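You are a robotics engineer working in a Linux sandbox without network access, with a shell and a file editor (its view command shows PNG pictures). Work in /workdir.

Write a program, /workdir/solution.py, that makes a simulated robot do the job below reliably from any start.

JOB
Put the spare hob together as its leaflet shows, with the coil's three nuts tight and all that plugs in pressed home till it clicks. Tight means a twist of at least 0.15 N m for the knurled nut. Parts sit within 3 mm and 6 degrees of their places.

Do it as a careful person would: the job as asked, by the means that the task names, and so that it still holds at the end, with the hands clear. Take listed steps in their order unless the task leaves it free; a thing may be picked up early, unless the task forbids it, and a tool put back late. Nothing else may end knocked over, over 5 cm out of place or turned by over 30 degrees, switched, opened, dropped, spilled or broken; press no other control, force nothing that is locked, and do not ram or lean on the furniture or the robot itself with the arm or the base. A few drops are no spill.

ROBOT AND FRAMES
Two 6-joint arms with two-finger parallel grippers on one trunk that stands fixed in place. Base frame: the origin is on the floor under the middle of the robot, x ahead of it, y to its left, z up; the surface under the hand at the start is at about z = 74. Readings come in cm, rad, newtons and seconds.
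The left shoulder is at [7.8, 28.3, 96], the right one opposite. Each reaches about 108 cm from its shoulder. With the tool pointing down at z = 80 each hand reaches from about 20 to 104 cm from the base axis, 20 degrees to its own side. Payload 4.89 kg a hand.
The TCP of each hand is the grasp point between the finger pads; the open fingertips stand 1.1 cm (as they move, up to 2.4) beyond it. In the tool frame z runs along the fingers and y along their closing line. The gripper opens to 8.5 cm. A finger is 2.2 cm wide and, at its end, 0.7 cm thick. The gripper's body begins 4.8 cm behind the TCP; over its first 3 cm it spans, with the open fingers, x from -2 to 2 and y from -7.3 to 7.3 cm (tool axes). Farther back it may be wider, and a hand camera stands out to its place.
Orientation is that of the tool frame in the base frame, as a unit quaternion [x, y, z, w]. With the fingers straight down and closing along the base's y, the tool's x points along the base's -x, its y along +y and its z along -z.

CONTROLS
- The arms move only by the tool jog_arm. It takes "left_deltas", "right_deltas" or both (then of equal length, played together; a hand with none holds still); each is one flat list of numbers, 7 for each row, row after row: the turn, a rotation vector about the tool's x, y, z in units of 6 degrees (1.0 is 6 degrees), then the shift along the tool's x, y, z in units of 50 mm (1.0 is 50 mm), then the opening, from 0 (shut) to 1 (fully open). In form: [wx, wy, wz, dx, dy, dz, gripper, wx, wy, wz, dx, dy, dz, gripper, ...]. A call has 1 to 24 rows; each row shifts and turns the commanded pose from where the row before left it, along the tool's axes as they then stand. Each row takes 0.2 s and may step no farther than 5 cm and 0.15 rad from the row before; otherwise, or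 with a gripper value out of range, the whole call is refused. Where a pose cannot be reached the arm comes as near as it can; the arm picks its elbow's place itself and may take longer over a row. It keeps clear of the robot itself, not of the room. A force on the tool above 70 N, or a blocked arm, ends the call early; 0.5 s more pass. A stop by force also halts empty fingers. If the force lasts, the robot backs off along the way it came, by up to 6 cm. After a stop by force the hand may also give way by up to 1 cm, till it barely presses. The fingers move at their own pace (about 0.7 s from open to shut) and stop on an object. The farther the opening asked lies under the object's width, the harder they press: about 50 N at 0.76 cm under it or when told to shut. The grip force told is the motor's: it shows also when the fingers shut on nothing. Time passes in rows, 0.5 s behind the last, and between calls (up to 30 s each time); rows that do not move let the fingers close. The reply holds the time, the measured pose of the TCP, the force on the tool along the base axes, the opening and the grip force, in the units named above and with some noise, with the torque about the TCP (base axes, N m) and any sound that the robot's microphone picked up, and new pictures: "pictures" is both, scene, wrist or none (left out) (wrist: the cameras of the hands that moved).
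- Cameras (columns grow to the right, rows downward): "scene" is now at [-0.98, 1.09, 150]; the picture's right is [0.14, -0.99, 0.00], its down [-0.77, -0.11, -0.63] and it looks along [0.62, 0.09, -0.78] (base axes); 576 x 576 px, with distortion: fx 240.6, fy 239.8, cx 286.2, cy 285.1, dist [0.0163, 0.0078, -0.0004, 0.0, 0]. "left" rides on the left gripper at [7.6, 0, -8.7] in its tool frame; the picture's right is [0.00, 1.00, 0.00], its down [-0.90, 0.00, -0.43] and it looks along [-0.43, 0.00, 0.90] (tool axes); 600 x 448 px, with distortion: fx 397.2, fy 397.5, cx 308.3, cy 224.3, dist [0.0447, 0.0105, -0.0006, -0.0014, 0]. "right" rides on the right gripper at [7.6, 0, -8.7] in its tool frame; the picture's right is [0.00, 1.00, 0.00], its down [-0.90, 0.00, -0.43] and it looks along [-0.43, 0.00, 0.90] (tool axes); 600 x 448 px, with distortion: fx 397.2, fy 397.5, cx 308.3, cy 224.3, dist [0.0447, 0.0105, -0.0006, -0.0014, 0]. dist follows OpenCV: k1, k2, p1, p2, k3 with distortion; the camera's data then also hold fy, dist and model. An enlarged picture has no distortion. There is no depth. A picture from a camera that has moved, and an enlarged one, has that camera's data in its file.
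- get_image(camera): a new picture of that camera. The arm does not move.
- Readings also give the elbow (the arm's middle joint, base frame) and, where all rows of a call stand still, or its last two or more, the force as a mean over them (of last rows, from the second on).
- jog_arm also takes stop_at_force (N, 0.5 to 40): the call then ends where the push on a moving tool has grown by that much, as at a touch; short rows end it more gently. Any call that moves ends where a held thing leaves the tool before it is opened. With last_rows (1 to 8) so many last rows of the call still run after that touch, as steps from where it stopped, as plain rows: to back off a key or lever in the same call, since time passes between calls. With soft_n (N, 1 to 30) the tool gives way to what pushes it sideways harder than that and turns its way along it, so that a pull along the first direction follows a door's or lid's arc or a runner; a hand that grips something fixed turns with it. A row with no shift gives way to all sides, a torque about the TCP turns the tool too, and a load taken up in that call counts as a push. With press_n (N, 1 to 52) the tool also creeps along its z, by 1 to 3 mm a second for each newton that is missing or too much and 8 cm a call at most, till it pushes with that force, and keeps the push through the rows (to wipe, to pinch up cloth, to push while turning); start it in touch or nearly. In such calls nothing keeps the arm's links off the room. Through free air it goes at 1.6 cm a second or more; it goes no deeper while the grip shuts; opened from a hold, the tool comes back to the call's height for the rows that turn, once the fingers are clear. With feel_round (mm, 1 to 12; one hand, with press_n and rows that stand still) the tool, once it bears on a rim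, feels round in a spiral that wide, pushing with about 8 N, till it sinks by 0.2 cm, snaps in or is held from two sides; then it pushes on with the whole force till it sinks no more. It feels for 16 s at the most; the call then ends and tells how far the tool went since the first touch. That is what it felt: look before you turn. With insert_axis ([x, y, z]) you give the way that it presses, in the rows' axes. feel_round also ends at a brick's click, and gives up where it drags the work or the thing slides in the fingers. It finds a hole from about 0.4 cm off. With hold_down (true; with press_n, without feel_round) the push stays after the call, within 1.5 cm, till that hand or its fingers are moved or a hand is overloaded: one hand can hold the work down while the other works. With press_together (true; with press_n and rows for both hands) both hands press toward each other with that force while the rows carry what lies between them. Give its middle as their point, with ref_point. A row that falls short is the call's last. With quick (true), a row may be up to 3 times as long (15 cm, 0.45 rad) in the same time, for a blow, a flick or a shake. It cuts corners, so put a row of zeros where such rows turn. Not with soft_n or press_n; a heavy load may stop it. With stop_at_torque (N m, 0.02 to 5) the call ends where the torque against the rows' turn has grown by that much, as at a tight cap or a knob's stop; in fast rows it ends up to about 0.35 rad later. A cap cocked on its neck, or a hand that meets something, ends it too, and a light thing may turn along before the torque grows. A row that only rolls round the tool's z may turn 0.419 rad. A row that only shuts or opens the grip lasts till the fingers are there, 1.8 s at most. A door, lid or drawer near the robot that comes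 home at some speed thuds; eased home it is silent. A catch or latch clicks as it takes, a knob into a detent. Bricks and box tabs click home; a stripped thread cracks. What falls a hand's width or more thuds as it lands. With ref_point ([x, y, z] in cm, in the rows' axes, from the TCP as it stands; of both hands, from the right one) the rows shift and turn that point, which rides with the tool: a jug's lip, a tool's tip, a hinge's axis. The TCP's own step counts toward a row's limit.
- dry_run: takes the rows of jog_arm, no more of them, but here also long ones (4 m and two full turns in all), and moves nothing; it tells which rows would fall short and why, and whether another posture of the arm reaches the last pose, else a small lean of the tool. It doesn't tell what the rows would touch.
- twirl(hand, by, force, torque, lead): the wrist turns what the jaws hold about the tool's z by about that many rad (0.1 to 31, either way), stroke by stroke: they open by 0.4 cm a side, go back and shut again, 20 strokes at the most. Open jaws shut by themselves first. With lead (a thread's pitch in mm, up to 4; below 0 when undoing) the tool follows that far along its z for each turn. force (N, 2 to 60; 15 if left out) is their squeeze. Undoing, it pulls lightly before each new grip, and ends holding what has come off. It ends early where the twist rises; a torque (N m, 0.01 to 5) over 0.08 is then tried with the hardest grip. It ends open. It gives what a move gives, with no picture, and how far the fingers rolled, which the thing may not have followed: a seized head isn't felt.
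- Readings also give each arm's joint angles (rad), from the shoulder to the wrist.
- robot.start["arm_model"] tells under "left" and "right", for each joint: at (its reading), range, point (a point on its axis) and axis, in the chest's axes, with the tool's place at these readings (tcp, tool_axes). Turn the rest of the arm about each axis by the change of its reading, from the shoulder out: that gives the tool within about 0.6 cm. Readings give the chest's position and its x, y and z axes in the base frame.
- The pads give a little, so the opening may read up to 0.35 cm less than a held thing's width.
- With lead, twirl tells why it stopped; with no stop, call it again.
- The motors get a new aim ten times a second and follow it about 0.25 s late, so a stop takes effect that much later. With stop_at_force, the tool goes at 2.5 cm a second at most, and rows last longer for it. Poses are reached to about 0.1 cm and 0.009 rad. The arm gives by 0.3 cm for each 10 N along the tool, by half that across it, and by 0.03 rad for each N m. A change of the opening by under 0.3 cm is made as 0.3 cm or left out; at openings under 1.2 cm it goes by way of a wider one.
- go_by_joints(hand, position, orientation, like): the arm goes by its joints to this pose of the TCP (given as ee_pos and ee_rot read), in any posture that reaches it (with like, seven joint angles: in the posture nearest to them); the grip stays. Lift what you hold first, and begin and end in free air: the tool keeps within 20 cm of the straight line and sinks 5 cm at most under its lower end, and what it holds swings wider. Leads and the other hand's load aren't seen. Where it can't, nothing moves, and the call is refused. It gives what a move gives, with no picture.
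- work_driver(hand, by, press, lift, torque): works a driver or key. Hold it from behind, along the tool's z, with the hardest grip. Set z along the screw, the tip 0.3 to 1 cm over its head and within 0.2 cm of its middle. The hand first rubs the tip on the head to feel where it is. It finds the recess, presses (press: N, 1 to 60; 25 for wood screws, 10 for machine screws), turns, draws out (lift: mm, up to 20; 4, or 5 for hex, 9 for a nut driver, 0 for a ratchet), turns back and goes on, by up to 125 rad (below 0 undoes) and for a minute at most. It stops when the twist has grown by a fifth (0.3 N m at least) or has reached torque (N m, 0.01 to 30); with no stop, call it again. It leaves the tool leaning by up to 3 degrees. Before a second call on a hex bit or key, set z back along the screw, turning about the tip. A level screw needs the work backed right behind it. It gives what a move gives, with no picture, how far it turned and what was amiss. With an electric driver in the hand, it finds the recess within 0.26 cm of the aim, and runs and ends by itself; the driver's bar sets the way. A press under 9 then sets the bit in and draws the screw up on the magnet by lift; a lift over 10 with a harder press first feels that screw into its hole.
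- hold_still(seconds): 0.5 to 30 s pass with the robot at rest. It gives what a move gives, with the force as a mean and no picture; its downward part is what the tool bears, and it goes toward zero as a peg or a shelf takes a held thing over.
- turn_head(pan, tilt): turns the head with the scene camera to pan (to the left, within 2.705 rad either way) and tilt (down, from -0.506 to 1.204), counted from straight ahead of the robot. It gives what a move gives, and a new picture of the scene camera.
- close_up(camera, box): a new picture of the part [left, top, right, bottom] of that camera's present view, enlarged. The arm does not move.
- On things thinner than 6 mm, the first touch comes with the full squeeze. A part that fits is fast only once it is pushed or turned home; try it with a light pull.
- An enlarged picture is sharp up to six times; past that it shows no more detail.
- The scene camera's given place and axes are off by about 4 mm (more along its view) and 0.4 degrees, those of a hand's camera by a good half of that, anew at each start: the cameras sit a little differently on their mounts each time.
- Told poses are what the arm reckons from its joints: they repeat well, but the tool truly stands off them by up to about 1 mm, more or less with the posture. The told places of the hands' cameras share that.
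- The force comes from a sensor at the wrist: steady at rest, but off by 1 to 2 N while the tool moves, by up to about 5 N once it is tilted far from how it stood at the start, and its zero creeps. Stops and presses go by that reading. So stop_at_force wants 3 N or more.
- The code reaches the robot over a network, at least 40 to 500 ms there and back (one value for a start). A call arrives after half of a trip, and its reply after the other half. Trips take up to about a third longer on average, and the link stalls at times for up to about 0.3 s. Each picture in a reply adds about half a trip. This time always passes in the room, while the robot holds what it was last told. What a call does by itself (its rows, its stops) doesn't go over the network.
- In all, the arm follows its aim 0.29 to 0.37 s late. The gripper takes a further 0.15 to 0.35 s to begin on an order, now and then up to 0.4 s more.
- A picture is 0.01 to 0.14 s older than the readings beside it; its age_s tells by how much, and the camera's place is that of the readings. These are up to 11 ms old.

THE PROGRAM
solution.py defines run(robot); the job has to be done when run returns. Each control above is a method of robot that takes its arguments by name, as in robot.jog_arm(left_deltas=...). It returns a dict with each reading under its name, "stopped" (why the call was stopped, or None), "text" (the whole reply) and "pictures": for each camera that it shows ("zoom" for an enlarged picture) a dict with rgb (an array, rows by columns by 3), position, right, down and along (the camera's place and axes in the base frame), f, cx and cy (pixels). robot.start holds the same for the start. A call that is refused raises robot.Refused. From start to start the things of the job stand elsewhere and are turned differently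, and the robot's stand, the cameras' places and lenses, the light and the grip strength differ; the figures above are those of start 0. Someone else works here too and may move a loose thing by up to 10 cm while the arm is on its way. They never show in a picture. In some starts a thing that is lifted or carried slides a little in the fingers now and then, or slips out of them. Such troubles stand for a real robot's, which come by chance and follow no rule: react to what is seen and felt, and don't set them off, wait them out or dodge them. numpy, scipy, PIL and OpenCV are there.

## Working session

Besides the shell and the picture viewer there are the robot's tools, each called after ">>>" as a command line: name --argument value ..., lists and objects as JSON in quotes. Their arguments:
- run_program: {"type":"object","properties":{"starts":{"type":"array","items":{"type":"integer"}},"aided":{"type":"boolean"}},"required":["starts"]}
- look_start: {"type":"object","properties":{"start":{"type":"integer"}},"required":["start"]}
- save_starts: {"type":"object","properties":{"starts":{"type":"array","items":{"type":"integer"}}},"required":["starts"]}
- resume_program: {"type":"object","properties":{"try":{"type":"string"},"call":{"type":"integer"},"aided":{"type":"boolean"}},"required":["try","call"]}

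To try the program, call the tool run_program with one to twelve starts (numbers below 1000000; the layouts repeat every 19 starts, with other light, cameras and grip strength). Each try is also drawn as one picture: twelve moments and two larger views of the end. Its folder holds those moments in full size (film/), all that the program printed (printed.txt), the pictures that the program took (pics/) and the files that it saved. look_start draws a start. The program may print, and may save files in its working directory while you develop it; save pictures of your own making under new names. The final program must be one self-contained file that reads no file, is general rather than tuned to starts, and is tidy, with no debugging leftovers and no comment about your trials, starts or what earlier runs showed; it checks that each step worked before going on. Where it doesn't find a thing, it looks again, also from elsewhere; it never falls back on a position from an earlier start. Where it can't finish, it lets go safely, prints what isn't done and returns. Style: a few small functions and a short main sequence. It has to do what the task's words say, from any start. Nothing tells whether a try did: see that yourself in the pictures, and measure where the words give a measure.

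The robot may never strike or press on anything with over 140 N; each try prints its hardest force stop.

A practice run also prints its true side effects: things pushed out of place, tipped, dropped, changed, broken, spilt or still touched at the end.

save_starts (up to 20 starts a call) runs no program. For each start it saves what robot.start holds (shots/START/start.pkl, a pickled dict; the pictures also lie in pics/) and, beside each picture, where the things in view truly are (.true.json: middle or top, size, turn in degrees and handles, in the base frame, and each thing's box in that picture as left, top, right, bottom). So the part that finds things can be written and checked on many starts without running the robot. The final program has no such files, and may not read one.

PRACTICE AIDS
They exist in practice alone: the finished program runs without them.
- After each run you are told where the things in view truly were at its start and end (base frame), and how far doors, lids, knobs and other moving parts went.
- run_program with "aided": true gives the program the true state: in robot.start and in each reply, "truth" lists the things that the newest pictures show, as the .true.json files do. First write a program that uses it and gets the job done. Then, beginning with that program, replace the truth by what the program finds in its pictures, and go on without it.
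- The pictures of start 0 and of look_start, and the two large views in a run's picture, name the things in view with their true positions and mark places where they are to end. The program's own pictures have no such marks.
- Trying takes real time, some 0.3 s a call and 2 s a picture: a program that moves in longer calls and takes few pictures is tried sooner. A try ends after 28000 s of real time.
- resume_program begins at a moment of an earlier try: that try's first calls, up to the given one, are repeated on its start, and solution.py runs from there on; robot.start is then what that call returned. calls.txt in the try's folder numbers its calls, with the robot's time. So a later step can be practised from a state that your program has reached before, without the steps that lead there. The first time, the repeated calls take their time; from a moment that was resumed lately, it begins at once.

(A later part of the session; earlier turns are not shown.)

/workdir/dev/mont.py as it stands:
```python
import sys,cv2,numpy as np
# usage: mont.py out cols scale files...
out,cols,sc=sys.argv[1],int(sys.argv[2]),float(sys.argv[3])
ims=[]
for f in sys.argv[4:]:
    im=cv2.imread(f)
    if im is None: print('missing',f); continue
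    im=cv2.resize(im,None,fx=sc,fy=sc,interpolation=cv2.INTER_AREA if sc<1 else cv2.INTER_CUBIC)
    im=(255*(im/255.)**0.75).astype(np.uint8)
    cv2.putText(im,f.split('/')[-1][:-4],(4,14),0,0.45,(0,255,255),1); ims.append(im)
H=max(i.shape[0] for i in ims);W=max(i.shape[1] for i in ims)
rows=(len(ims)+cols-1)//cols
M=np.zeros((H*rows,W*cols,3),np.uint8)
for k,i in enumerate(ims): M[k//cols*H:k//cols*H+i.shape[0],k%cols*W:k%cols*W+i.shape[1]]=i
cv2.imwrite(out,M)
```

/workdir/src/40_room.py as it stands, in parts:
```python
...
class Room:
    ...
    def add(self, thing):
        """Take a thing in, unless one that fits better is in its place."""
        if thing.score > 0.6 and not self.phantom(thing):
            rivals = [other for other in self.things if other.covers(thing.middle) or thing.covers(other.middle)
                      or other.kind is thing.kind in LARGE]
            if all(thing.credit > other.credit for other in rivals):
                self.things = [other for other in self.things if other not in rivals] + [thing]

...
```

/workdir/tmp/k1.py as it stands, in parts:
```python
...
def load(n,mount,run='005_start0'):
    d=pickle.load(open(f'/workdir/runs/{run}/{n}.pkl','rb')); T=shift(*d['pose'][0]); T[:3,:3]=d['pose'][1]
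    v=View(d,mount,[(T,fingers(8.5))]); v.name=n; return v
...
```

```bash
cd /workdir && cat src/70_main.py src/20_vision.py
```

```text
def run(robot):
    worker, to_do = Worker(robot), list(STEPS)
    try:
        worker.prepare()
        while to_do:
            worker.install(to_do[0])
            to_do.pop(0)
        print("The hob is put together.")
    except (Trouble, Stuck, robot.Refused) as trouble:
        print(f"Stopped: {trouble}. Not put in: {', '.join(step[0].name for step in to_do)}.")
    worker.retire()


# ---------------------------------------------------------------- fitting shapes to pictures

class View:
    """An undistorted picture, its camera's pose and the solids that stand in its way."""

    def __init__(self, picture, pose, screens=()):
        self.pose = pose
        self.f, self.centre = picture["f"], np.array([picture["cx"], picture["cy"]])
        self.rgb = picture["rgb"].astype(np.float32)
        self.size = np.array(self.rgb.shape[1::-1])
        self.screens = list(screens)
        self.blurs = {}

    @property
    def eye(self):
        return self.pose[:3, 3]

    def within(self, frame):
        """The same view in the axes of another frame."""
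        other = copy.copy(self)
        other.pose = inv(frame) @ self.pose
        other.screens = [(inv(frame) @ pose, solids) for pose, solids in self.screens]
        return other

    def project(self, points):
        local = apply(inv(self.pose), points)
        return self.centre + self.f * local[..., :2] / np.maximum(local[..., 2:], 1e-3)

    def ground(self, pixels, z):
        """Where the rays through these pixels meet the level z."""
        flat_rays = (np.asarray(pixels, float) - self.centre) / self.f
        rays = np.concatenate([flat_rays, np.ones_like(flat_rays[..., :1])], -1) @ self.pose[:3, :3].T
        return self.eye + rays * (z - self.eye[2]) / rays[..., 2:]

    def scale(self, point):
        """Pixels per cm at a point."""
        return self.f / max(apply(inv(self.pose), point)[2], 1.0)

    def shows(self, points, margin=3):
        pixels = self.project(points)
        seen = ((pixels > margin) & (pixels < self.size - 1 - margin)).all(1)
        for pose, solids in self.screens:
            seen &= ~blocked(apply(inv(pose), points), apply(inv(pose), self.eye), solids)
        return seen

    def tones(self, blur):
        """The picture on a scale that weighs dark and light edges alike."""
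        blur = round(2 ** (round(2 * np.log2(blur)) / 2), 2)
        if blur not in self.blurs:
            self.blurs[blur] = cv2.GaussianBlur(np.log(self.rgb + 0.25 * np.median(self.rgb) + 5), (0, 0), blur)
        return self.blurs[blur]

    def outline(self, shape, pose):
        """The visible edge points of a shape, with their pixels, normals there and line flags."""
        points, tangents, is_line = shape.outline(apply(inv(pose), self.eye))
        seen = self.shows(apply(pose, points))
        points, tangents, is_line = points[seen], tangents[seen], is_line[seen]
        pixels = self.project(apply(pose, points))
        along = self.project(apply(pose, points + 0.01 * tangents)) - pixels
        return points, pixels, along[:, ::-1] * [-1, 1] / (norm(along, axis=1)[:, None] + 1e-9), is_line


def sample(image, pixels):
    pixels = pixels.astype(np.float32)
    return cv2.remap(image, pixels[..., 0], pixels[..., 1], cv2.INTER_LINEAR, borderMode=cv2.BORDER_REPLICATE)


def match(view, shape, pose, reach):
    """For each visible edge point: the nearby edge in the picture, its normal and its strength (0 to 1)."""
    points, pixels, normals, is_line = view.outline(shape, pose)
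    if len(points) == 0:
        return points, pixels, normals, np.zeros(0)
    scale = view.scale(apply(pose, points.mean(0)))
    step = max(reach * scale / 8, 0.5)
    offsets = np.arange(-10, 11) * step
    blur = max(0.7 * step, 0.8, 0.012 * scale)
    spots = pixels[:, None] + normals[:, None] * offsets[:, None]
    along = (normals[:, ::-1] * [-1, 1])[:, None] * 1.5 * blur
    tones = sum(sample(view.tones(blur), spots + side * along) for side in (-1, 0, 1)) / 3
    response = norm(tones[:, 2:] - tones[:, :-2], axis=2) * blur / step
    if is_line.any():
        wide = max(blur, 0.035 * scale)
        across = normals[is_line, None] * 2 * wide
        mid, left, right = (sample(view.tones(wide), spots[is_line, 1:-1] + side * across).sum(2) for side in (0, -1, 1))
        response[is_line] = np.maximum(2 * mid - left - right - 0.5 * abs(left - right), 0) / 3
    peaks = (response[:, 1:-1] >= response[:, :-2]) & (response[:, 1:-1] > response[:, 2:])
    worth = peaks * np.sqrt(response[:, 1:-1]) * np.exp(-0.5 * (np.arange(-8, 9) / 6) ** 2)
    best, rows = worth.argmax(1) + 1, np.arange(len(points))
    before, top, after = (response[rows, best + k] for k in (-1, 0, 1))
    fine = np.clip(0.5 * (before - after) / np.minimum(before - 2 * top + after, -1e-9), -0.5, 0.5)
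    strength = np.clip((top - 0.02) / 0.1, 0, 1) * (worth.max(1) > 0)
    return points, pixels + normals * ((best - 9 + fine) * step)[:, None], normals, strength


def misfit(view, pose, found):
    """How far (cm) each matched edge lies from where the pose puts it."""
    points, pixels, normals, _ = found
    placed = apply(pose, points)
    return ((view.project(placed) - pixels) * normals).sum(1) / view.scale(placed.mean(0))


def score_of(found):
    return found[1]


ON_TABLE = np.array([3, 3, 0, 0, 0, 30.0])
ANY_WAY = np.array([1, 1, 1, 15, 15, 15.0])


def fit(views, shape, pose, slack=ON_TABLE, reaches=(0.4, 0.3, 0.2, 0.12, 0.07, 0.05)):
    """Refine a pose on the edges in some views. Slack says how far each of its six values may be off.

    Returns the pose and the share of the shape's edges that was found in place.
    """
    free, moved = np.flatnonzero(slack), np.zeros(6)
    for reach in reaches:
        matches = [(view, match(view, shape, nudged(pose, moved), reach)) for view in views]
        matches = [(view, found) for view, found in matches if len(found[0]) > 8]
        if not matches:
            return pose, 0.0
        strength = np.concatenate([found[3] for _, found in matches])

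        def errors(step):
            return np.concatenate([misfit(view, nudged(pose, step), found) for view, found in matches])

        for _ in range(3):
            error = errors(moved)
            slopes = np.array([errors(moved + 0.01 * np.eye(6)[k]) - error for k in free]).T / 0.01
            weighted = slopes.T * strength / (1 + (3 * error / reach) ** 2) ** 2 / 0.06 ** 2
            prior = 1 / slack[free] ** 2
            moved[free] -= np.linalg.solve(weighted @ slopes + np.diag(prior), weighted @ error + prior * moved[free])
    near = max(0.04, 1.0 / min(view.scale(pose[:3, 3]) for view, _ in matches))
    return nudged(pose, moved), float(np.mean(strength * np.exp(-0.5 * (errors(moved) / near) ** 2)))


def edge_maps(view, grids, step):
    """For eight directions, how clearly a picture shows an edge at each point of some level grids."""
    tones = view.tones(max(0.8, 0.7 * step * view.scale(grids.mean((0, 1, 2)))))
    slopes = np.stack(np.gradient([sample(tones, view.project(grid)) for grid in grids], axis=(1, 2)), -1)
    across = np.array([norm(slopes @ np.float32([np.cos(a), np.sin(a)]), axis=3) for a in np.arange(8) * np.pi / 8])
    return np.clip((across - np.roll(across, 4, 0)) / 0.08, 0, 1) ** 0.7


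def search(views, shape, poses, radius, step=0.12, lifts=(0,)):
    """Slide each pose by up to radius in x and y, and by the lifts, to where its edges lie best on the pictures'.

    Returns these poses with their scores, the best first.
    """
    centre, span = apply(poses[0], shape.middle), int(radius / step)
    margin, wide = int(1.3 * shape.radius / step) + 8, 2 * span + 1
    axis = np.arange(-span - margin, span + margin + 1) * step
    grids = np.stack(np.broadcast_arrays(axis[:, None], axis, np.reshape(lifts, (-1, 1, 1))), -1) + centre
    maps, found = [edge_maps(view, grids, step) for view in views], []
    for pose in poses:
        votes, count = np.zeros((len(lifts), wide, wide), np.float32), 0
        for view, evidence in zip(views, maps):
            _, pixels, normals, _ = view.outline(shape, pose)
            pixels, normals = (part[::len(part) * len(views) // 200 + 1] for part in (pixels, normals))
            spots = view.ground(pixels, centre[2])
            along = view.ground(pixels + normals[:, ::-1] * [1, -1], centre[2]) - spots
            facing = np.round(np.arctan2(along[:, 0], -along[:, 1]) * 8 / np.pi).astype(int) % 8
            for k, (i, j) in zip(facing, np.clip(np.round((spots - centre)[:, :2] / step).astype(int) + margin, 0, 2 * margin)):
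                votes += evidence[k, :, i:i + wide, j:j + wide]
            count += len(spots)
        level, i, j = np.unravel_index(votes.argmax(), votes.shape)
        found.append((shift((i - span) * step, (j - span) * step, lifts[level]) @ pose, votes.max() / count if count > 8 else 0))
    return sorted(found, key=score_of, reverse=True)
```

```bash
cd /workdir && cat dev/e3.py dev/e2.py dev/dbg.py dev/seg.sh dev/pic.py dev/st.py dev/lg.sh; ls runs | tail -12; bash dev/seg.sh 032_start39 "red cap" 1 200 | head -70
```

```text
# stress test: drop every kind on the table in mid-travel, find it and stand it up again
KINDS = [NUT, SPACER, RED_CAP, KNOB, CAPACITOR, FILTER, RELAY, CHOKE, SINK, FAN, CONTROL, FUSE, COIL]
ROUNDS = 2
def run(robot):
    t0 = _time.time(); w = Worker(Spy(robot)); w.prepare(); room = w.room
    rng = np.random.default_rng(int(robot.start['pictures']['left']['f'] * 1000))
    due = [False]; real = w.put_down; hunt = w.hunt
    def put_down(target):
        if not due[0]: return real(target)
        due[0] = False; hand, kind = w.load.hand, w.load.thing.kind
        a = w.load.thing.middle[:2]; b = w.base.middle[:2]
        for _ in range(50):
            p = a + (b - a) * rng.uniform(0, 1) + rng.normal(0, 3, 2)
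            q = abs(apply(inv(w.base.pose), [*p, 0]) - [-1.6, 0, 0])[:2] - [11.9, 10]
            if q.max() > 1 + kind.shape.radius and p[0] < 92 and p[1] < room.wall - 14: break
        else: p = target[:2, 3]
        way = (b - a) / norm(b - a) * 2.5
        over = shift(*(p - 2 * way - w.load.thing.middle[:2])) @ w.load.thing.pose
        if rng.random() < .4: over = shift(*(p - 2 * way - target[:2, 3])) @ target
        try: w.carry(over)
        except Slip: raise
        except Trouble: w.carry(target)
        hand.move(shift(z=max(0, rng.uniform(76, 83) - kind.bottom(hand.pose @ inv(w.load.grip)))) @ hand.pose)
        hand.opening = min(hand.gap + 1.2, WIDE)
        try: hand.jog([shift(*way * k, .3 * k) @ hand.pose for k in (1, 2, 3)])
        finally: log('dropped at', hand.pose[:3, 3])
        raise Slip('test drop')
    def told_hunt(kind, pose):
        c = _time.process_time(); hunt(kind, pose)
        word = kind.name.split()[-1] if kind is not RED_CAP else 'sensor'
        log('TRUTH', {(*t['centre'], t.get('yaw'), t.get('tilt')) for ts in TRUTH for t in ts if word in t['name']})
        log('HUNTED', round(_time.process_time() - c), [(*t.middle.round(1).tolist(), t.pose[2, :3].round(1).tolist(), round(float(t.score), 2)) for t in room.things if t.kind is kind and t.seat is None])
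    w.put_down, w.hunt = put_down, told_hunt
    lost = []
    for kind in KINDS * ROUNDS:
        if kind in lost or _time.time() - t0 > 2700: continue
        log('== DROP', kind.name, 'call', w.hands[0].robot.n); due[0] = True; room.shunned = []; n = 0; t1 = _time.time()
        try:
            thing = w.find(kind); others = [t for t in room.things if t.kind is kind and t is not thing and t.score > LIKELY]
            for n in range(12):
                mine = [t for t in room.things if t.kind in (kind, CRADLE if not room.counts[FUSE] and kind is FUSE else kind) and t not in others and t.score > LIKELY]
                if not mine:
                    w.survey(6, kind); mine = [t for t in room.things if t.kind is kind and t not in others and t.score > LIKELY]
                    if not mine: raise Trouble('not found')
                thing = max(mine, key=lambda t: t.score)
                goals = Planner(room, w.hands, thing).spots(UPRIGHT)
                try: move = plan(room, w.hands, thing, goals, False)
                except Trouble as e:
                    log('NO PLAN', e, thing.middle, thing.pose[2, :3]); room.shunned = []; w.look_again(thing); continue
                if w.attempt(move) and move.thing is thing and any(move.target is g for g in goals) and not due[0]: break
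            else: raise Trouble('attempts')
            log('RESULT', kind.name, 'ok', n, round(_time.time() - t1))
        except (Trouble, Stuck) as e:
            log('RESULT', kind.name, 'LOST', n, e); lost.append(kind); dump(w, kind.name.split()[0]); w.retire()
    print('lost', [k.name for k in lost])
    w.retire()

# natural runs with logs: the real run(), with state dumps
_run, _install, _hunt = run, Worker.install, Worker.hunt
def run(robot):
    global _t0; _t0 = _time.time()
    _run(Spy(robot))
def _told_install(w, step):
    dump(w, next(i for i, s in enumerate(STEPS) if s is step)); log('real', round(_time.time() - _t0), 'cpu', round(_time.process_time()))
    try: _install(w, step)
    except Exception as e: log('GAVE UP', e); dump(w, 'end'); raise
def _told_hunt(w, kind, pose):
    c = _time.process_time(); _hunt(w, kind, pose)
    log('HUNTED', round(_time.process_time() - c), [(*t.middle.round(1).tolist(), t.pose[2, :3].round(1).tolist(), round(float(t.score), 2)) for t in w.room.things if t.kind is kind and t.seat is None])
Worker.install, Worker.hunt = _told_install, _told_hunt

# ---- debugging helpers
import pickle, os, time as _time
np.set_printoptions(precision=2, suppress=True, linewidth=170)
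_n = [0]; TRUTH = []
def log(*words):
    with open('log.txt', 'a') as f: print(*[f'{w:.2f}' if isinstance(w, (float, np.floating)) else w for w in words], file=f)
def shot(name, view, *things):
    _n[0] += 1
    im = (255 * (np.clip(view.rgb[:, :, ::-1], 0, 255) / 255.) ** .75).astype(np.uint8).copy()
    for t in things:
        for u in view.outline(t.kind.shape, t.pose)[1]: cv2.circle(im, tuple((u * 16).astype(int)), 13, (255, 0, 255), -1, cv2.LINE_AA, 4)
    cv2.imwrite(f's{_n[0]:03}_{name}.jpg', im)
    pickle.dump(dict(pose=view.pose, f=view.f, centre=view.centre, png=cv2.imencode('.png', view.rgb.astype(np.uint8))[1], screens=view.screens, things=[(t.kind.name, t.pose) for t in things]), open(f's{_n[0]:03}_{name}.pkl', 'wb'))
    log(f'  [s{_n[0]:03}]')
KN = {k.name: k for k in SMALL + LARGE + [FUSE]}
def loadroom(s):
    th, bare, known, wall, front = pickle.load(open(f'/workdir/tmp/room{s}.pkl', 'rb'))
    room = Room(); room.bare, room.known, room.wall, room.front = bare, known, wall, front
    room.things = [Thing(CRADLE, p @ shift(z=.88), sc) if n == 'cradle' else Thing(KN[n], p, sc) for n, p, sc in th]
    return room

class Spy:
    """counts calls, logs unusual reply lines"""
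    def __init__(s, robot, n=0): s.r, s.n, s.start, s.Refused = robot, n, robot.start, robot.Refused
    def __getattr__(s, name):
        def call(**kw):
            rep = getattr(s.r, name)(**kw); s.n += 1
            if rep.get('truth'): TRUTH.append(rep['truth']); del TRUTH[:-3]
            if name != 'close_up':
                odd = [l for l in rep['text'].split('\n') if l and not l.startswith(('time', 'left_', 'right_', 'chest', 'head pan', 'left joints', 'right joints')) and 'by as much as was asked' not in l and not l.startswith('stops so far')]
                if odd: log(f'   #{s.n}', name, ' / '.join(odd)[:330])
            return rep
        return call
def dump(w, tag):
    r = w.room
    d = dict(n=w.hands[0].robot.n, room={k: v for k, v in r.__dict__.items() if k not in ('things', 'counts', 'spot', 'dropped', 'missed')}, dropped={k.name: p for k, p in r.dropped.items()}, counts={k.name: v for k, v in r.counts.items()},
             things=[{**t.__dict__, 'kind': t.kind.name} for t in r.things],
             hands=[{k: v for k, v in h.__dict__.items() if k != 'robot'} for h in w.hands])
    for h in d['hands']: h['reply'] = {k: v for k, v in h['reply'].items() if k != 'pictures'}
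    import gzip; pickle.dump(d, gzip.open(f'state_{tag}.pkl', 'wb', 1)); log(f'== state {tag} at call {d["n"]}')
def restore(robot, path):
    import gzip; d = pickle.load(gzip.open(path, 'rb'))
    spy = Spy(robot, d['n']); spy.start = dict(robot.start, pictures={h['side']: h['lens'] for h in d['hands']})
    w = Worker(spy); w.room.__dict__.update(d['room']); w.room.counts = {KN[k]: v for k, v in d['counts'].items()}
    w.room.dropped = {KN[k]: np.eye(4) if isinstance(d['dropped'], list) else d['dropped'][k] for k in d.get('dropped', [])}
    for t in d['things']:
        th = Thing(None, None); th.__dict__.update(t); th.kind = KN[t['kind']]; w.room.things.append(th)
    for h, e in zip(w.hands, d['hands']): h.__dict__.update(e)
    w.base = next(t for t in w.room.things if t.kind is BASE); w.base.settle(UPRIGHT)
    return w
# seg.sh RUN pattern nth: the log of the nth drop of a kind
bash dev/lg.sh $1 . "^(base|held|gripped|aim|real|holes|collar)" 400 | awk -v p="== DROP $2" -v n=$3 'index($0,p)==1{c++; f=(c==n)} f{print} /^RESULT/{f=0}' | sed "s/stopped in row/row/; s/; the commanded pose is now the measured one//; s/, None//g; s/\.0\b//g; s/\] \[s[0-9]*\]\( \[s[0-9]*\]\)* \[s/..s/" | cut -c1-${4:-210}
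# pic.py RUN firstcall lastcall [cols scale]: montage of the close-ups taken by these calls
import sys,glob,subprocess
d=glob.glob(f'/workdir/runs/{sys.argv[1]}*')[0]
calls=[int(l.split()[0]) for l in open(d+'/calls.txt') if 'close_up' in l]
pics=sorted(glob.glob(d+'/pics/*_zoom.png'),key=lambda f:int(f.split('/')[-1].split('_')[0]))
print(len(calls),len(pics))
sel=[p for c,p in zip(calls,pics) if int(sys.argv[2])<=c<=int(sys.argv[3])]
print([p.split('/')[-1][:-9] for p in sel])
subprocess.run(['python3','/workdir/dev/mont.py','/workdir/tmp/a.png',*(sys.argv[4:] or ['4','0.5']),*sel])
# offline: loadstate(run, step) -> Worker with a dummy robot
exec(open('/workdir/dev/t_plan.py').read().split("if __name__")[0])
_src=open('/workdir/dev/dbg.py').read()
exec(_src[_src.index('class Spy'):])
class _R:
    start={f'{s}_{k}':v for s in ('left','right') for k,v in (('ee_pos',[0,0,0]),('ee_rot',[0,0,0,1]))}; Refused=Exception
def loadstate(run,step): return restore(_R(),glob.glob(f'/workdir/runs/{run}*/state_{step}.pkl')[0])
def told(m): return f"{m.hand.side[0].upper()}{['D','>','='][m.use]}{m.thing.kind.name[:5]} play{m.play} ({m.target[0,3]:.0f},{m.target[1,3]:.0f},up{m.target[2,2]:.0f}) tilt {tilt_of(m.thing.pose@m.grip):.0f}/{tilt_of(m.target@m.grip):.0f}"
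# compact view of a log: lg.sh run [from-pattern] [grep -v pattern]
awk -v p="${2:-.}" '$0~p{f=1} f' runs/$1*/log.txt | tr '\n' '|' | sed 's/|  \[s/ [s/g; s/  */ /g; s/\[ /[/g; s/ \]/]/g' | tr '|' '\n' | grep -Ev "${3:-^zzz}" | cut -c1-${4:-330}
030_start52
030_start53
031_start42
031_start45
031_start48
031_start51
032_start38
032_start39
032_start40
032_start41
032_start43
032_start44
== DROP red cap call 255
MOVE right red cap 1 0.60 [85.84 -28.69 74.56] [54. 14.]
sight red cap 0.94 [0.34 0.04] -3.96 [s014]
grip -0.04 1.68 1.68 43.50
dropped at [85.55 -17.4 85.68]
TROUBLE test drop [85.55 -17.4 85.68]
TRUTH set()
HUNTED 25 []
RESULT red cap LOST 1 not found
```

```bash
cd /workdir && bash dev/seg.sh 032_start44 "red cap" 1 200 | head -40; for r in 39 44 41 38; do echo == $r; ls runs/032_start$r | head -5 | tr '\n' ' '; grep -ih "sensor" runs/032_start$r/*.txt runs/032_start$r/*.json 2>/dev/null | cut -c1-250 | head -5; done; ls runs/032_start39 | grep -v "^s[0-9]"
```

```text
== DROP red cap call 437
MOVE right red cap 1 0.60 [94.01 -27.72 74.56] [46. 2.]
sight red cap 0.97 [0.07 -0.05] -2.08 [s009]
grip 0.03 1.67 1.68 31.00
dropped at [83.91 -8.81 83.59]
TROUBLE test drop [83.91 -8.81 83.59]
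TRUTH set()
HUNTED 28 []
RESULT red cap LOST 1 not found
== 39
calls.txt film film.png log.txt pics == 44
calls.txt film film.png log.txt pics == 41
calls.txt film film.png log.txt pics == 38
calls.txt film film.png log.txt pics calls.txt
film
film.png
log.txt
pics
printed.txt
solution.py
state_red.pkl
```

```bash
cd /workdir && ls runs/032_start39/film runs/032_start44/film; cat runs/032_start39/printed.txt | tail -5; python3 dev/pic.py 032_start39 262 300 4 0.6
```

```text
runs/032_start39/film:
00_0s.png
01_46s.png
02_95s.png
03_155s.png
04_247s.png
05_383s.png
06_627s.png
07_774s.png
08_957s.png
09_1178s.png
10_1507s.png
11_1825s.png

runs/032_start44/film:
00_0s.png
01_69s.png
02_118s.png
03_237s.png
04_467s.png
05_718s.png
06_886s.png
07_1211s.png
08_1664s.png
09_2158s.png
10_2404s.png
11_2679s.png
Trying again: the hand does not hold the fuse.
Trying again: test drop.
Trying again: test drop.
Trying again: something slipped out of the left hand.
lost ['red cap']
361 361
['307', '316', '318', '321', '325', '327', '328', '329', '331', '332', '333', '335', '337', '340', '343', '345']
```

View /workdir/tmp/a.png

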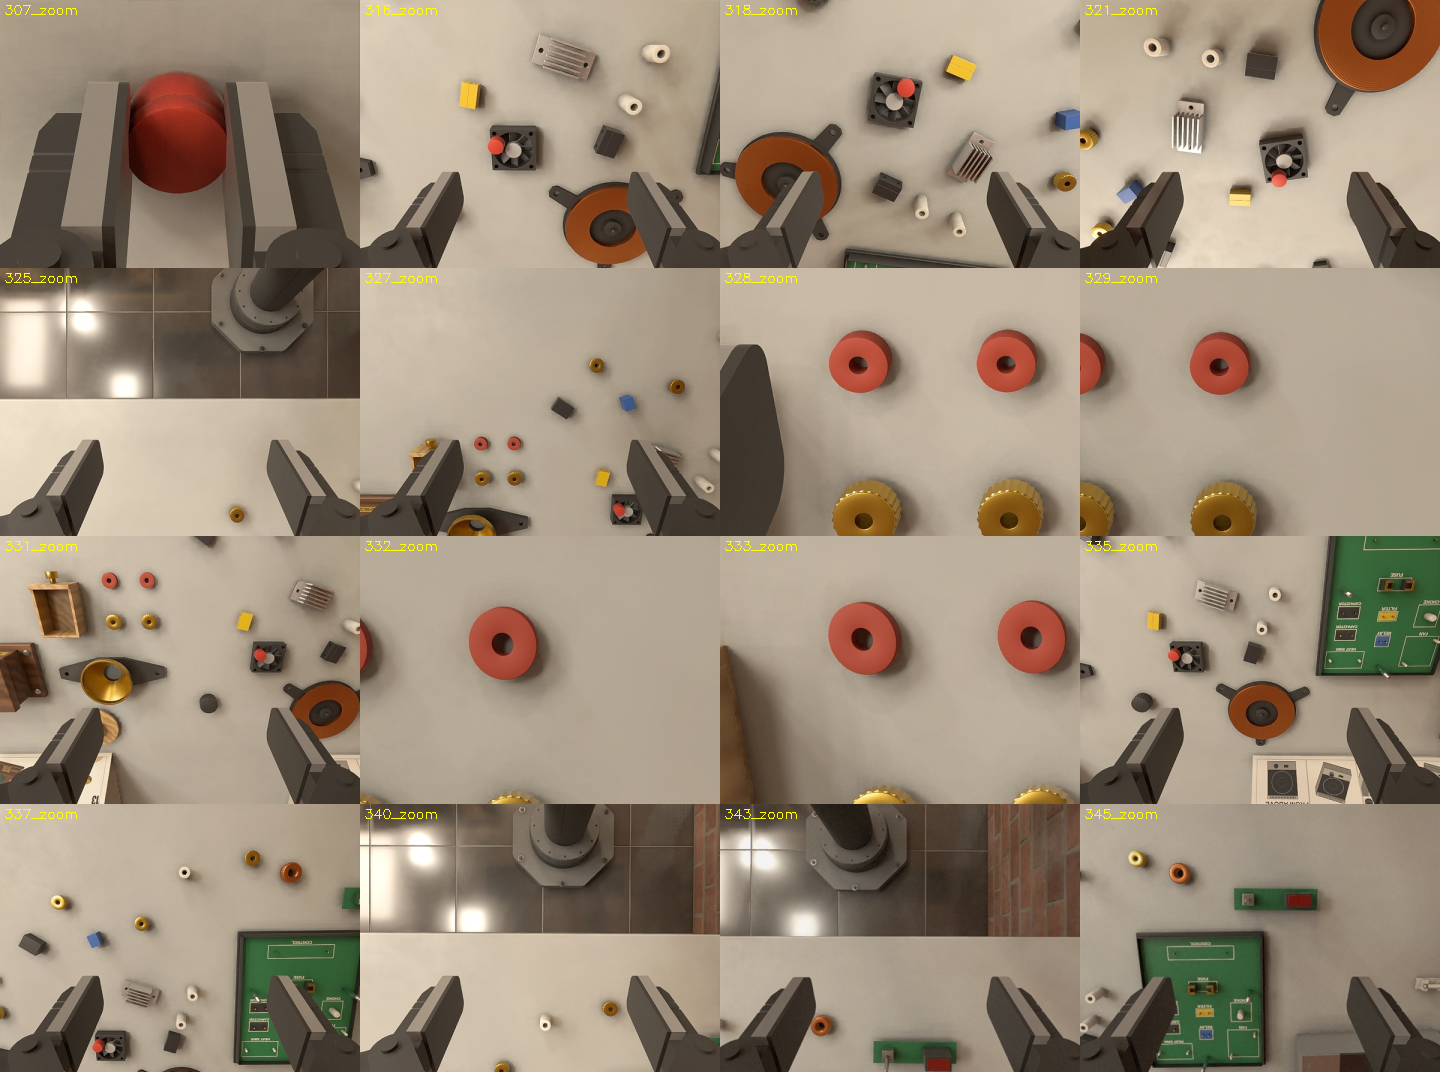

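```bash
cd /workdir && python3 dev/pic.py 032_start44 444 480 4 0.6
```

```text
736 736
['495', '503', '504', '505', '506', '507', '508', '510', '511', '512', '513', '514', '515', '516', '517', '518', '522', '523', '524', '525', '526', '527', '528']
```

View /workdir/tmp/a.png

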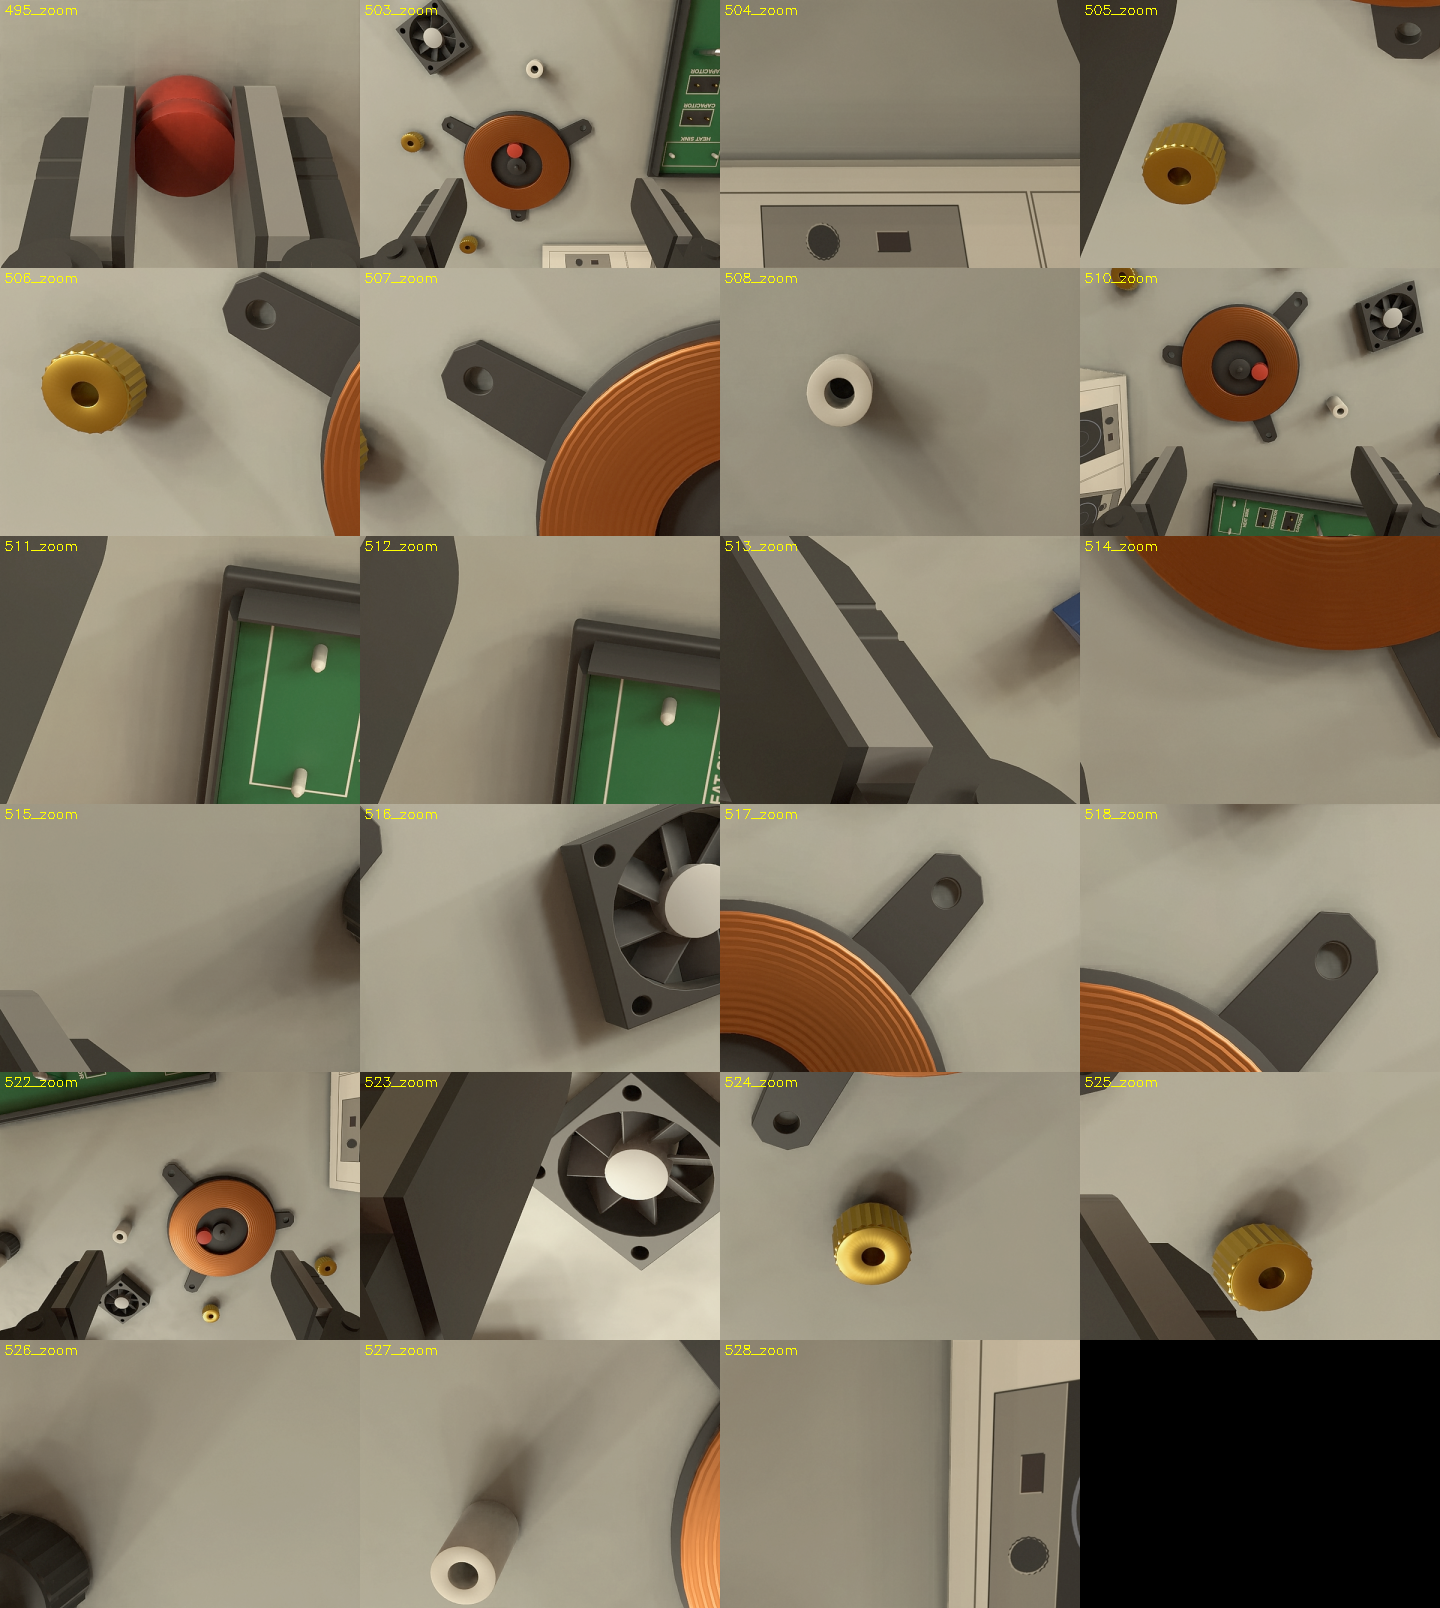

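```bash
cd /workdir && bash dev/seg.sh 032_start40 "filter" 1 200 | head -40;  bash dev/seg.sh 032_start40 "filter" 2 200 | head -40; grep -n "no free way\|held up" runs/032_start4*/log.txt | cut -c1-200
```

```text
== DROP filter call 509
MOVE left filter 1 0.35 [64.3 -13.76 74.6] [44. 12.]
sight filter 0.96 [0.14 0.07] 0.27 [s067]
grip 0.01 2.59 2.60 42.80
 #520 jog_arm heard: thud
dropped at [64.49 -5.48 86.46]
TROUBLE test drop [64.49 -5.48 86.46]
TRUTH {(66.1, -6.6, 74.6, 9, 90)}
HUNTED 2 [(66.1, -6.6, 74.6, [0, 1, 0], 0.92)]
MOVE left filter 1 0.35 [66.08 -6.61 74.6] [44. 12.]
sight filter 0.97 [-0.06 0.11] 0.07 [s069]
rival 0.97 0.00 0.00
grip 0.11 2.59 2.60 40.70
put 0.19 [2.4, -0.5, 1.7]
RESULT filter ok 1 45
== DROP filter call 1176
MOVE left filter 1 0.60 [44. 12. 74.85] [44. 14.]
sight filter 0.96 [0.02 0.1] 0.31 [s170]
rival 0.96 1.00 1.00
grip -0.06 1.20 1.20 45.80
dropped at [63.81 12.1 85.52]
TROUBLE test drop [63.81 12.1 85.52..s174]
novel [(66.9, 13.2, 1.25)]
HUNT filter [66.91 13.25 75.15] 1.82
spotted [(0.65, 66.5, 13.5, 75.7, 0), (0.67, 66.4, 13.3, 75.5, 0), (0.65, 66.5, 13.5, 75.7, 0), (0.63, 66.4, 13.6, 75.6, 0.9)]
best 0.00 [66.67 13.31 75.81] 0.92 [s175..s180]
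HUNT filter [63.9 12.1 83.5] 6
spotted [(0.47, 65.7, 16, 75.9, 1), (0.61, 66.4, 13.2, 77.2, 1), (0.58, 66.5, 13.2, 75.8, 0.9), (0.55, 66.4, 13.6, 77.5, 1)]
best 0.00 [66.48 13.2 75.8] 0.92 [s181..s186]
TRUTH {(56.9, 10.3, 74.6, 1, 90)}
HUNTED 75 []
RESULT filter LOST 1 not found
runs/032_start43/log.txt:131:TROUBLE the left hand was held up on its way (None) [44.05  2.02 81.12]
runs/032_start44/log.txt:292:RESULT coil LOST 0 there is no free way for the left hand
runs/032_start44/log.txt:296:TROUBLE there is no free way for the left hand [ 47.55  48.65 102.45]
runs/032_start44/log.txt:297:RESULT nut LOST 0 there is no free way for the left hand
```

```bash
cd /workdir && python3 dev/pic.py 032_start40 1183 1215 4 0.6; sed -n 280,300p runs/032_start44/log.txt | cut -c1-250; sed -n 122,134p runs/032_start43/log.txt | cut -c1-330
```

```text
707 707
['1257', '1265', '1267', '1270', '1272', '1274', '1278', '1280', '1281', '1283', '1284', '1287']
  [s053]
put 0.40 [0.7, -0.4, 0.9]
RESULT fuse ok 1 48
== DROP coil call 867
MOVE left coil 1 0.60 [ 88.27 -12.28  75.04] [51.12 42.  ]
sight coil 0.74 [0.04 0.07] -0.21
  [s054]
grip -0.08 2.20 2.20 46.70
gripped 0.69 [0.01 0.01] -0.11
  [s055]
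dropped at [47.61 48.66 86.42]
TROUBLE test drop [47.61 48.66 86.42]
RESULT coil LOST 0 there is no free way for the left hand
== state coil at call 881
== DROP nut call 882
MOVE left nut 1 0.60 [50.   8.  74.7] [52.  6.]
TROUBLE there is no free way for the left hand [ 47.55  48.65 102.45]
RESULT nut LOST 0 there is no free way for the left hand
== state nut at call 884
== DROP spacer call 885
MOVE left spacer 1 0.60 [58.   8.  75.4] [52.  6.]
MOVE left knob 1 0.35 [ 52.96 -18.29  74.9 ] [45.1  2. ]
sight knob 0.91 [0.   0.02] -4.04
  [s030]
rival 0.91 -1.00 -1.00
holes knob 0.00 0.27
grip 0.05 3.12 3.14 36.20
gripped 0.88 [0.01 0.06] 0.00
  [s031]
   #409 jog_arm left hand out of reach, approached as far as the arm can: row 6 (row 6: the arm would meet the robot's body; short by 1.4 cm and 0.0 rad)
TROUBLE the left hand was held up on its way (None) [44.05  2.02 81.12]
put 0.40 [0.3, -0.2, 0.8]
MOVE right knob 1 0.35 [ 52.97 -18.21  74.9 ] [50.64 12.64]
sight knob 0.91 [0.01 0.04] 0.65
```

View /workdir/tmp/a.png

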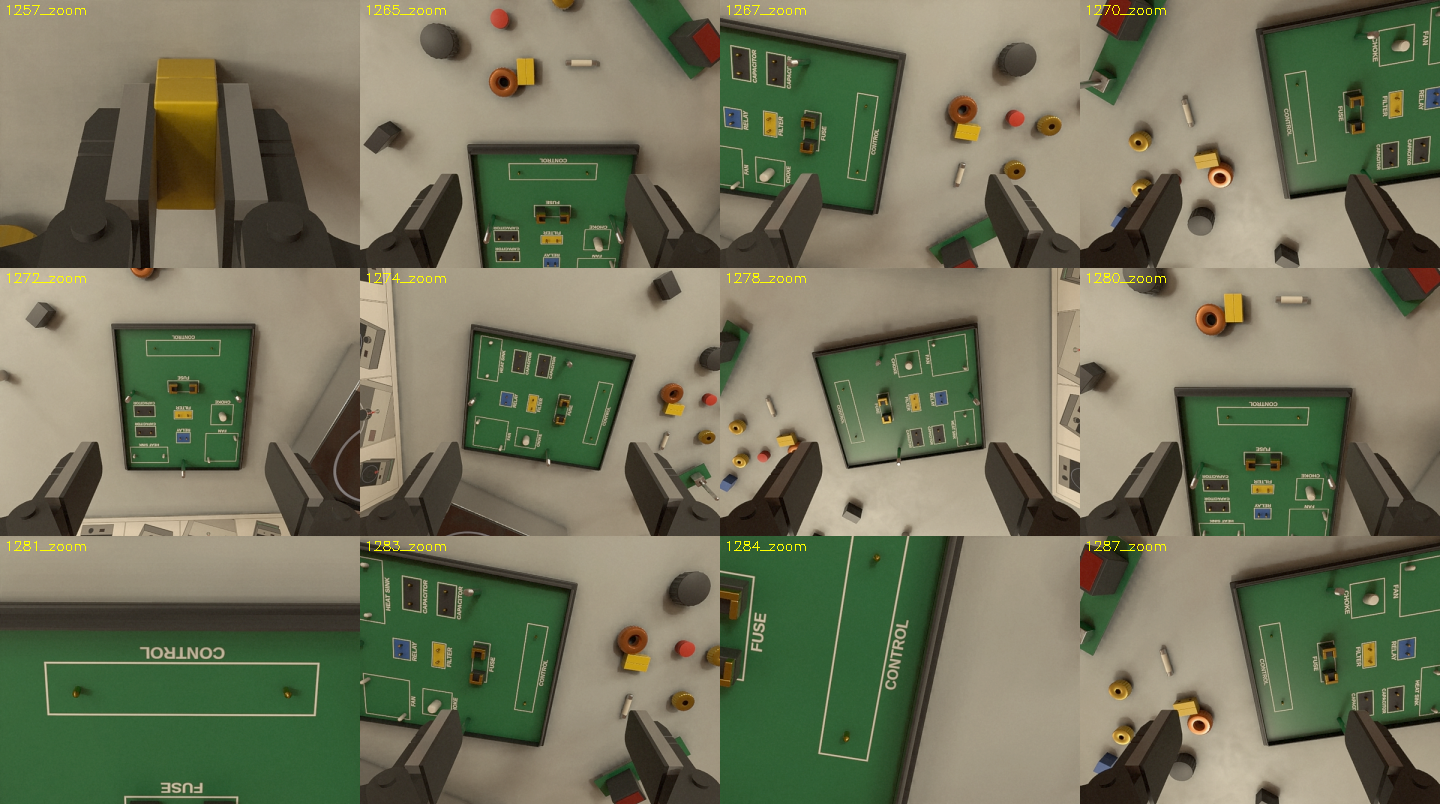

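```bash
cd /workdir && for r in 39 41 43; do for n in 1 2; do echo "-- $r $n"; bash dev/seg.sh 032_start$r "fuse" $n 190 | grep -v "^rival\|^TRUTH\|^put" | head -32; done; done
```

```text
-- 39 1
== DROP fuse call 780
MOVE left fuse in its cradle 1 0.35 [75.84 47.94 74.76] [72. 32.]
sight fuse in its cradle 0.87 [-0.13 -0.18] -0.09 [s078]
grip 0.03 0.63 0.64 53.30
dropped at [78.37 28.28 80.37]
TROUBLE test drop [78.37 28.28 80.37]
HUNTED 2 [(78.1, 35.5, 74.3, [0, 0, 1], 0.8)]
MOVE left fuse 1 0.60 [78.14 35.52 74.32] [70. 32.]
sight fuse 0.81 [0. 0.05] 0.03 [s080]
 #805 jog_arm row 2 (left hand): the force on the tool passed its limit at 70 N (the readings are from after the stop)
grip 0.04 0.00 0.64 44.90
TROUBLE the hand does not hold the fuse [78.18 34.99 76.98]
MOVE left fuse 1 0.60 [78.83 35.48 74.32] [70. 32.]
sight fuse 0.81 [-0.01 0.05] 0.02 [s081]
grip 0.02 0.63 0.64 53.50
RESULT fuse ok 2 55
-- 39 2
-- 41 1
== DROP fuse call 744
MOVE left fuse in its cradle 1 0.60 [55.68 47.8 74.76] [52. 6.]
sight fuse in its cradle 0.82 [-0. -0.04] -0.04 [s070]
grip 0.01 0.00 0.64 6.60
TROUBLE the hand does not hold the fuse in its cradle [55.66 47.6 78.03]
MOVE left fuse in its cradle 1 0.60 [55.74 47.77 74.76] [52. 6.]
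sight fuse in its cradle 0.81 [-0.09 0.02] -0.09 [s071]
grip 0.04 0.00 0.64 50.80
TROUBLE the hand does not hold the fuse in its cradle [55.66 47.71 78.02]
MOVE left fuse in its cradle 1 0.35 [55.7 47.74 74.76] [52. 6.]
sight fuse in its cradle 0.89 [0. 0.03] -0.10 [s072]
grip 0.06 0.60 0.64 16.40
dropped at [64.99 28.68 79.95]
TROUBLE test drop [64.99 28.68 79.95]
HUNTED 2 [(64.3, 31.5, 74.3, [0, 0, 1], 0.77)]
MOVE left fuse 1 0.35 [64.26 31.53 74.32] [52. 6.]
sight fuse 0.81 [0.03 0.02] 0.05 [s074]
grip -0.06 0.65 0.64 59.90
RESULT fuse ok 3 78
-- 41 2
== DROP fuse call 1269
MOVE left fuse 1 0.60 [52. 6. 74.32] [52. 6.]
sight fuse 0.79 [0.26 0.25] 1.65 [s156]
grip -0.00 0.60 0.64 58.80
 #1277 jog_arm row 2 (left hand): the held thing left the tool
TROUBLE something slipped out of the left hand [52.28 5.58 77.21]
HUNTED 2 [(54.8, 6.3, 74.3, [0, 0, 1], 0.87)]
MOVE left fuse 1 0.35 [54.79 6.27 74.32] [52. 6.]
sight fuse 0.86 [-0.02 0.02] 0.02 [s158]
grip -0.02 2.95 3.20 0.00
dropped at [53.54 13.96 84.52]
TROUBLE test drop [53.54 13.96 84.52]
HUNTED 2 [(54.8, 6.3, 74.3, [0, 0, 1], 0.89)]
MOVE left fuse 1 0.35 [54.75 6.27 74.32] [52. 6.]
sight fuse 0.92 [-0.01 -0.] 0.17 [s160]
grip -0.00 2.93 3.20 0.10
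RESULT fuse ok 2 55
-- 43 1
== DROP fuse call 743
MOVE left fuse in its cradle 1 0.60 [55.69 47.77 74.76] [38. 12.]
sight fuse in its cradle 0.87 [0.03 0.02] -0.29 [s080]
grip 0.00 0.65 0.64 44.40
dropped at [54.29 33.01 85.38]
TROUBLE test drop [54.29 33.01 85.38]
HUNTED 2 [(52.8, 38.4, 74.3, [0, 0, 1], 0.83)]
MOVE left fuse 1 0.60 [52.79 38.37 74.32] [38. 12.]
sight fuse 0.90 [0.03 0.01] -0.09 [s082]
grip -0.02 0.61 0.64 44.70
RESULT fuse ok 1 49
-- 43 2
== DROP fuse call 1187
MOVE left fuse 1 0.60 [38. 12. 74.32] [36. 12.]
sight fuse 0.82 [0.16 0.04] -0.42 [s137]
grip -0.04 0.65 0.64 45.30
dropped at [46.89 14.79 82.27]
TROUBLE test drop [46.89 14.79 82.27]
HUNTED 2 [(40.6, 15, 74.3, [0, 0, 1], 0.88)]
MOVE left fuse 1 0.35 [40.56 15.04 74.32] [36. 12.]
sight fuse 0.84 [0.05 0.02] 0.11 [s139]
grip 0.03 0.00 0.64 36.40
TROUBLE the hand does not hold the fuse [40.58 14.44 76.95]
MOVE left fuse 1 0.35 [41.08 15.04 74.32] [36. 12.]
sight fuse 0.84 [0.01 -0.02] 0.04 [s140]
grip -0.00 0.61 0.64 44.20
RESULT fuse ok 2 60
```

```bash
cd /workdir && python3 - <<'E'
import json,glob
seen=set()
for f in glob.glob('shots/*/pics/*.true.json')[:60]:
    d=json.load(open(f)); L=d if isinstance(d,list) else d.get('things',d)
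    for t in L:
        if any(w in t['name'] for w in ('fuse','sensor','knob','cradle')) and t['name'] not in seen:
            seen.add(t['name']); print({k:v for k,v in t.items() if k!='box'})
E
python3 dev/mont.py tmp/a.png 4 0.6 runs/032_start41/s07[0-2]_sight.jpg runs/032_start41/s15[6-9]_*.jpg runs/032_start41/s16[01]_*.jpg runs/032_start39/s08[01]_*.jpg runs/032_start43/s139_*.jpg; grep -n "2.9[0-9] 3.20\|3.[0-2][0-9] 3.20" runs/0[23]*/log.txt | head -20
```

```text
{'name': 'fuse', 'centre': [55.8, 47.8, 75.2], 'size': [3.2, 0.6, 0.6], 'yaw': -90.0, 'tilt': 9, 'foot_top_z': [74.8, 75.6]}
runs/026_start43/log.txt:83:grip -0.02 2.96 3.20 0.10
runs/026_start44/log.txt:81:grip -0.02 2.96 3.20 0.10
runs/026_start44/log.txt:145:grip -0.01 2.96 3.20 0.00
runs/026_start44/log.txt:229:grip 0.06 2.96 3.20 0.00
runs/032_start41/log.txt:718:grip -0.02 2.95 3.20 0.00
runs/032_start41/log.txt:729:grip -0.00 2.93 3.20 0.10
```

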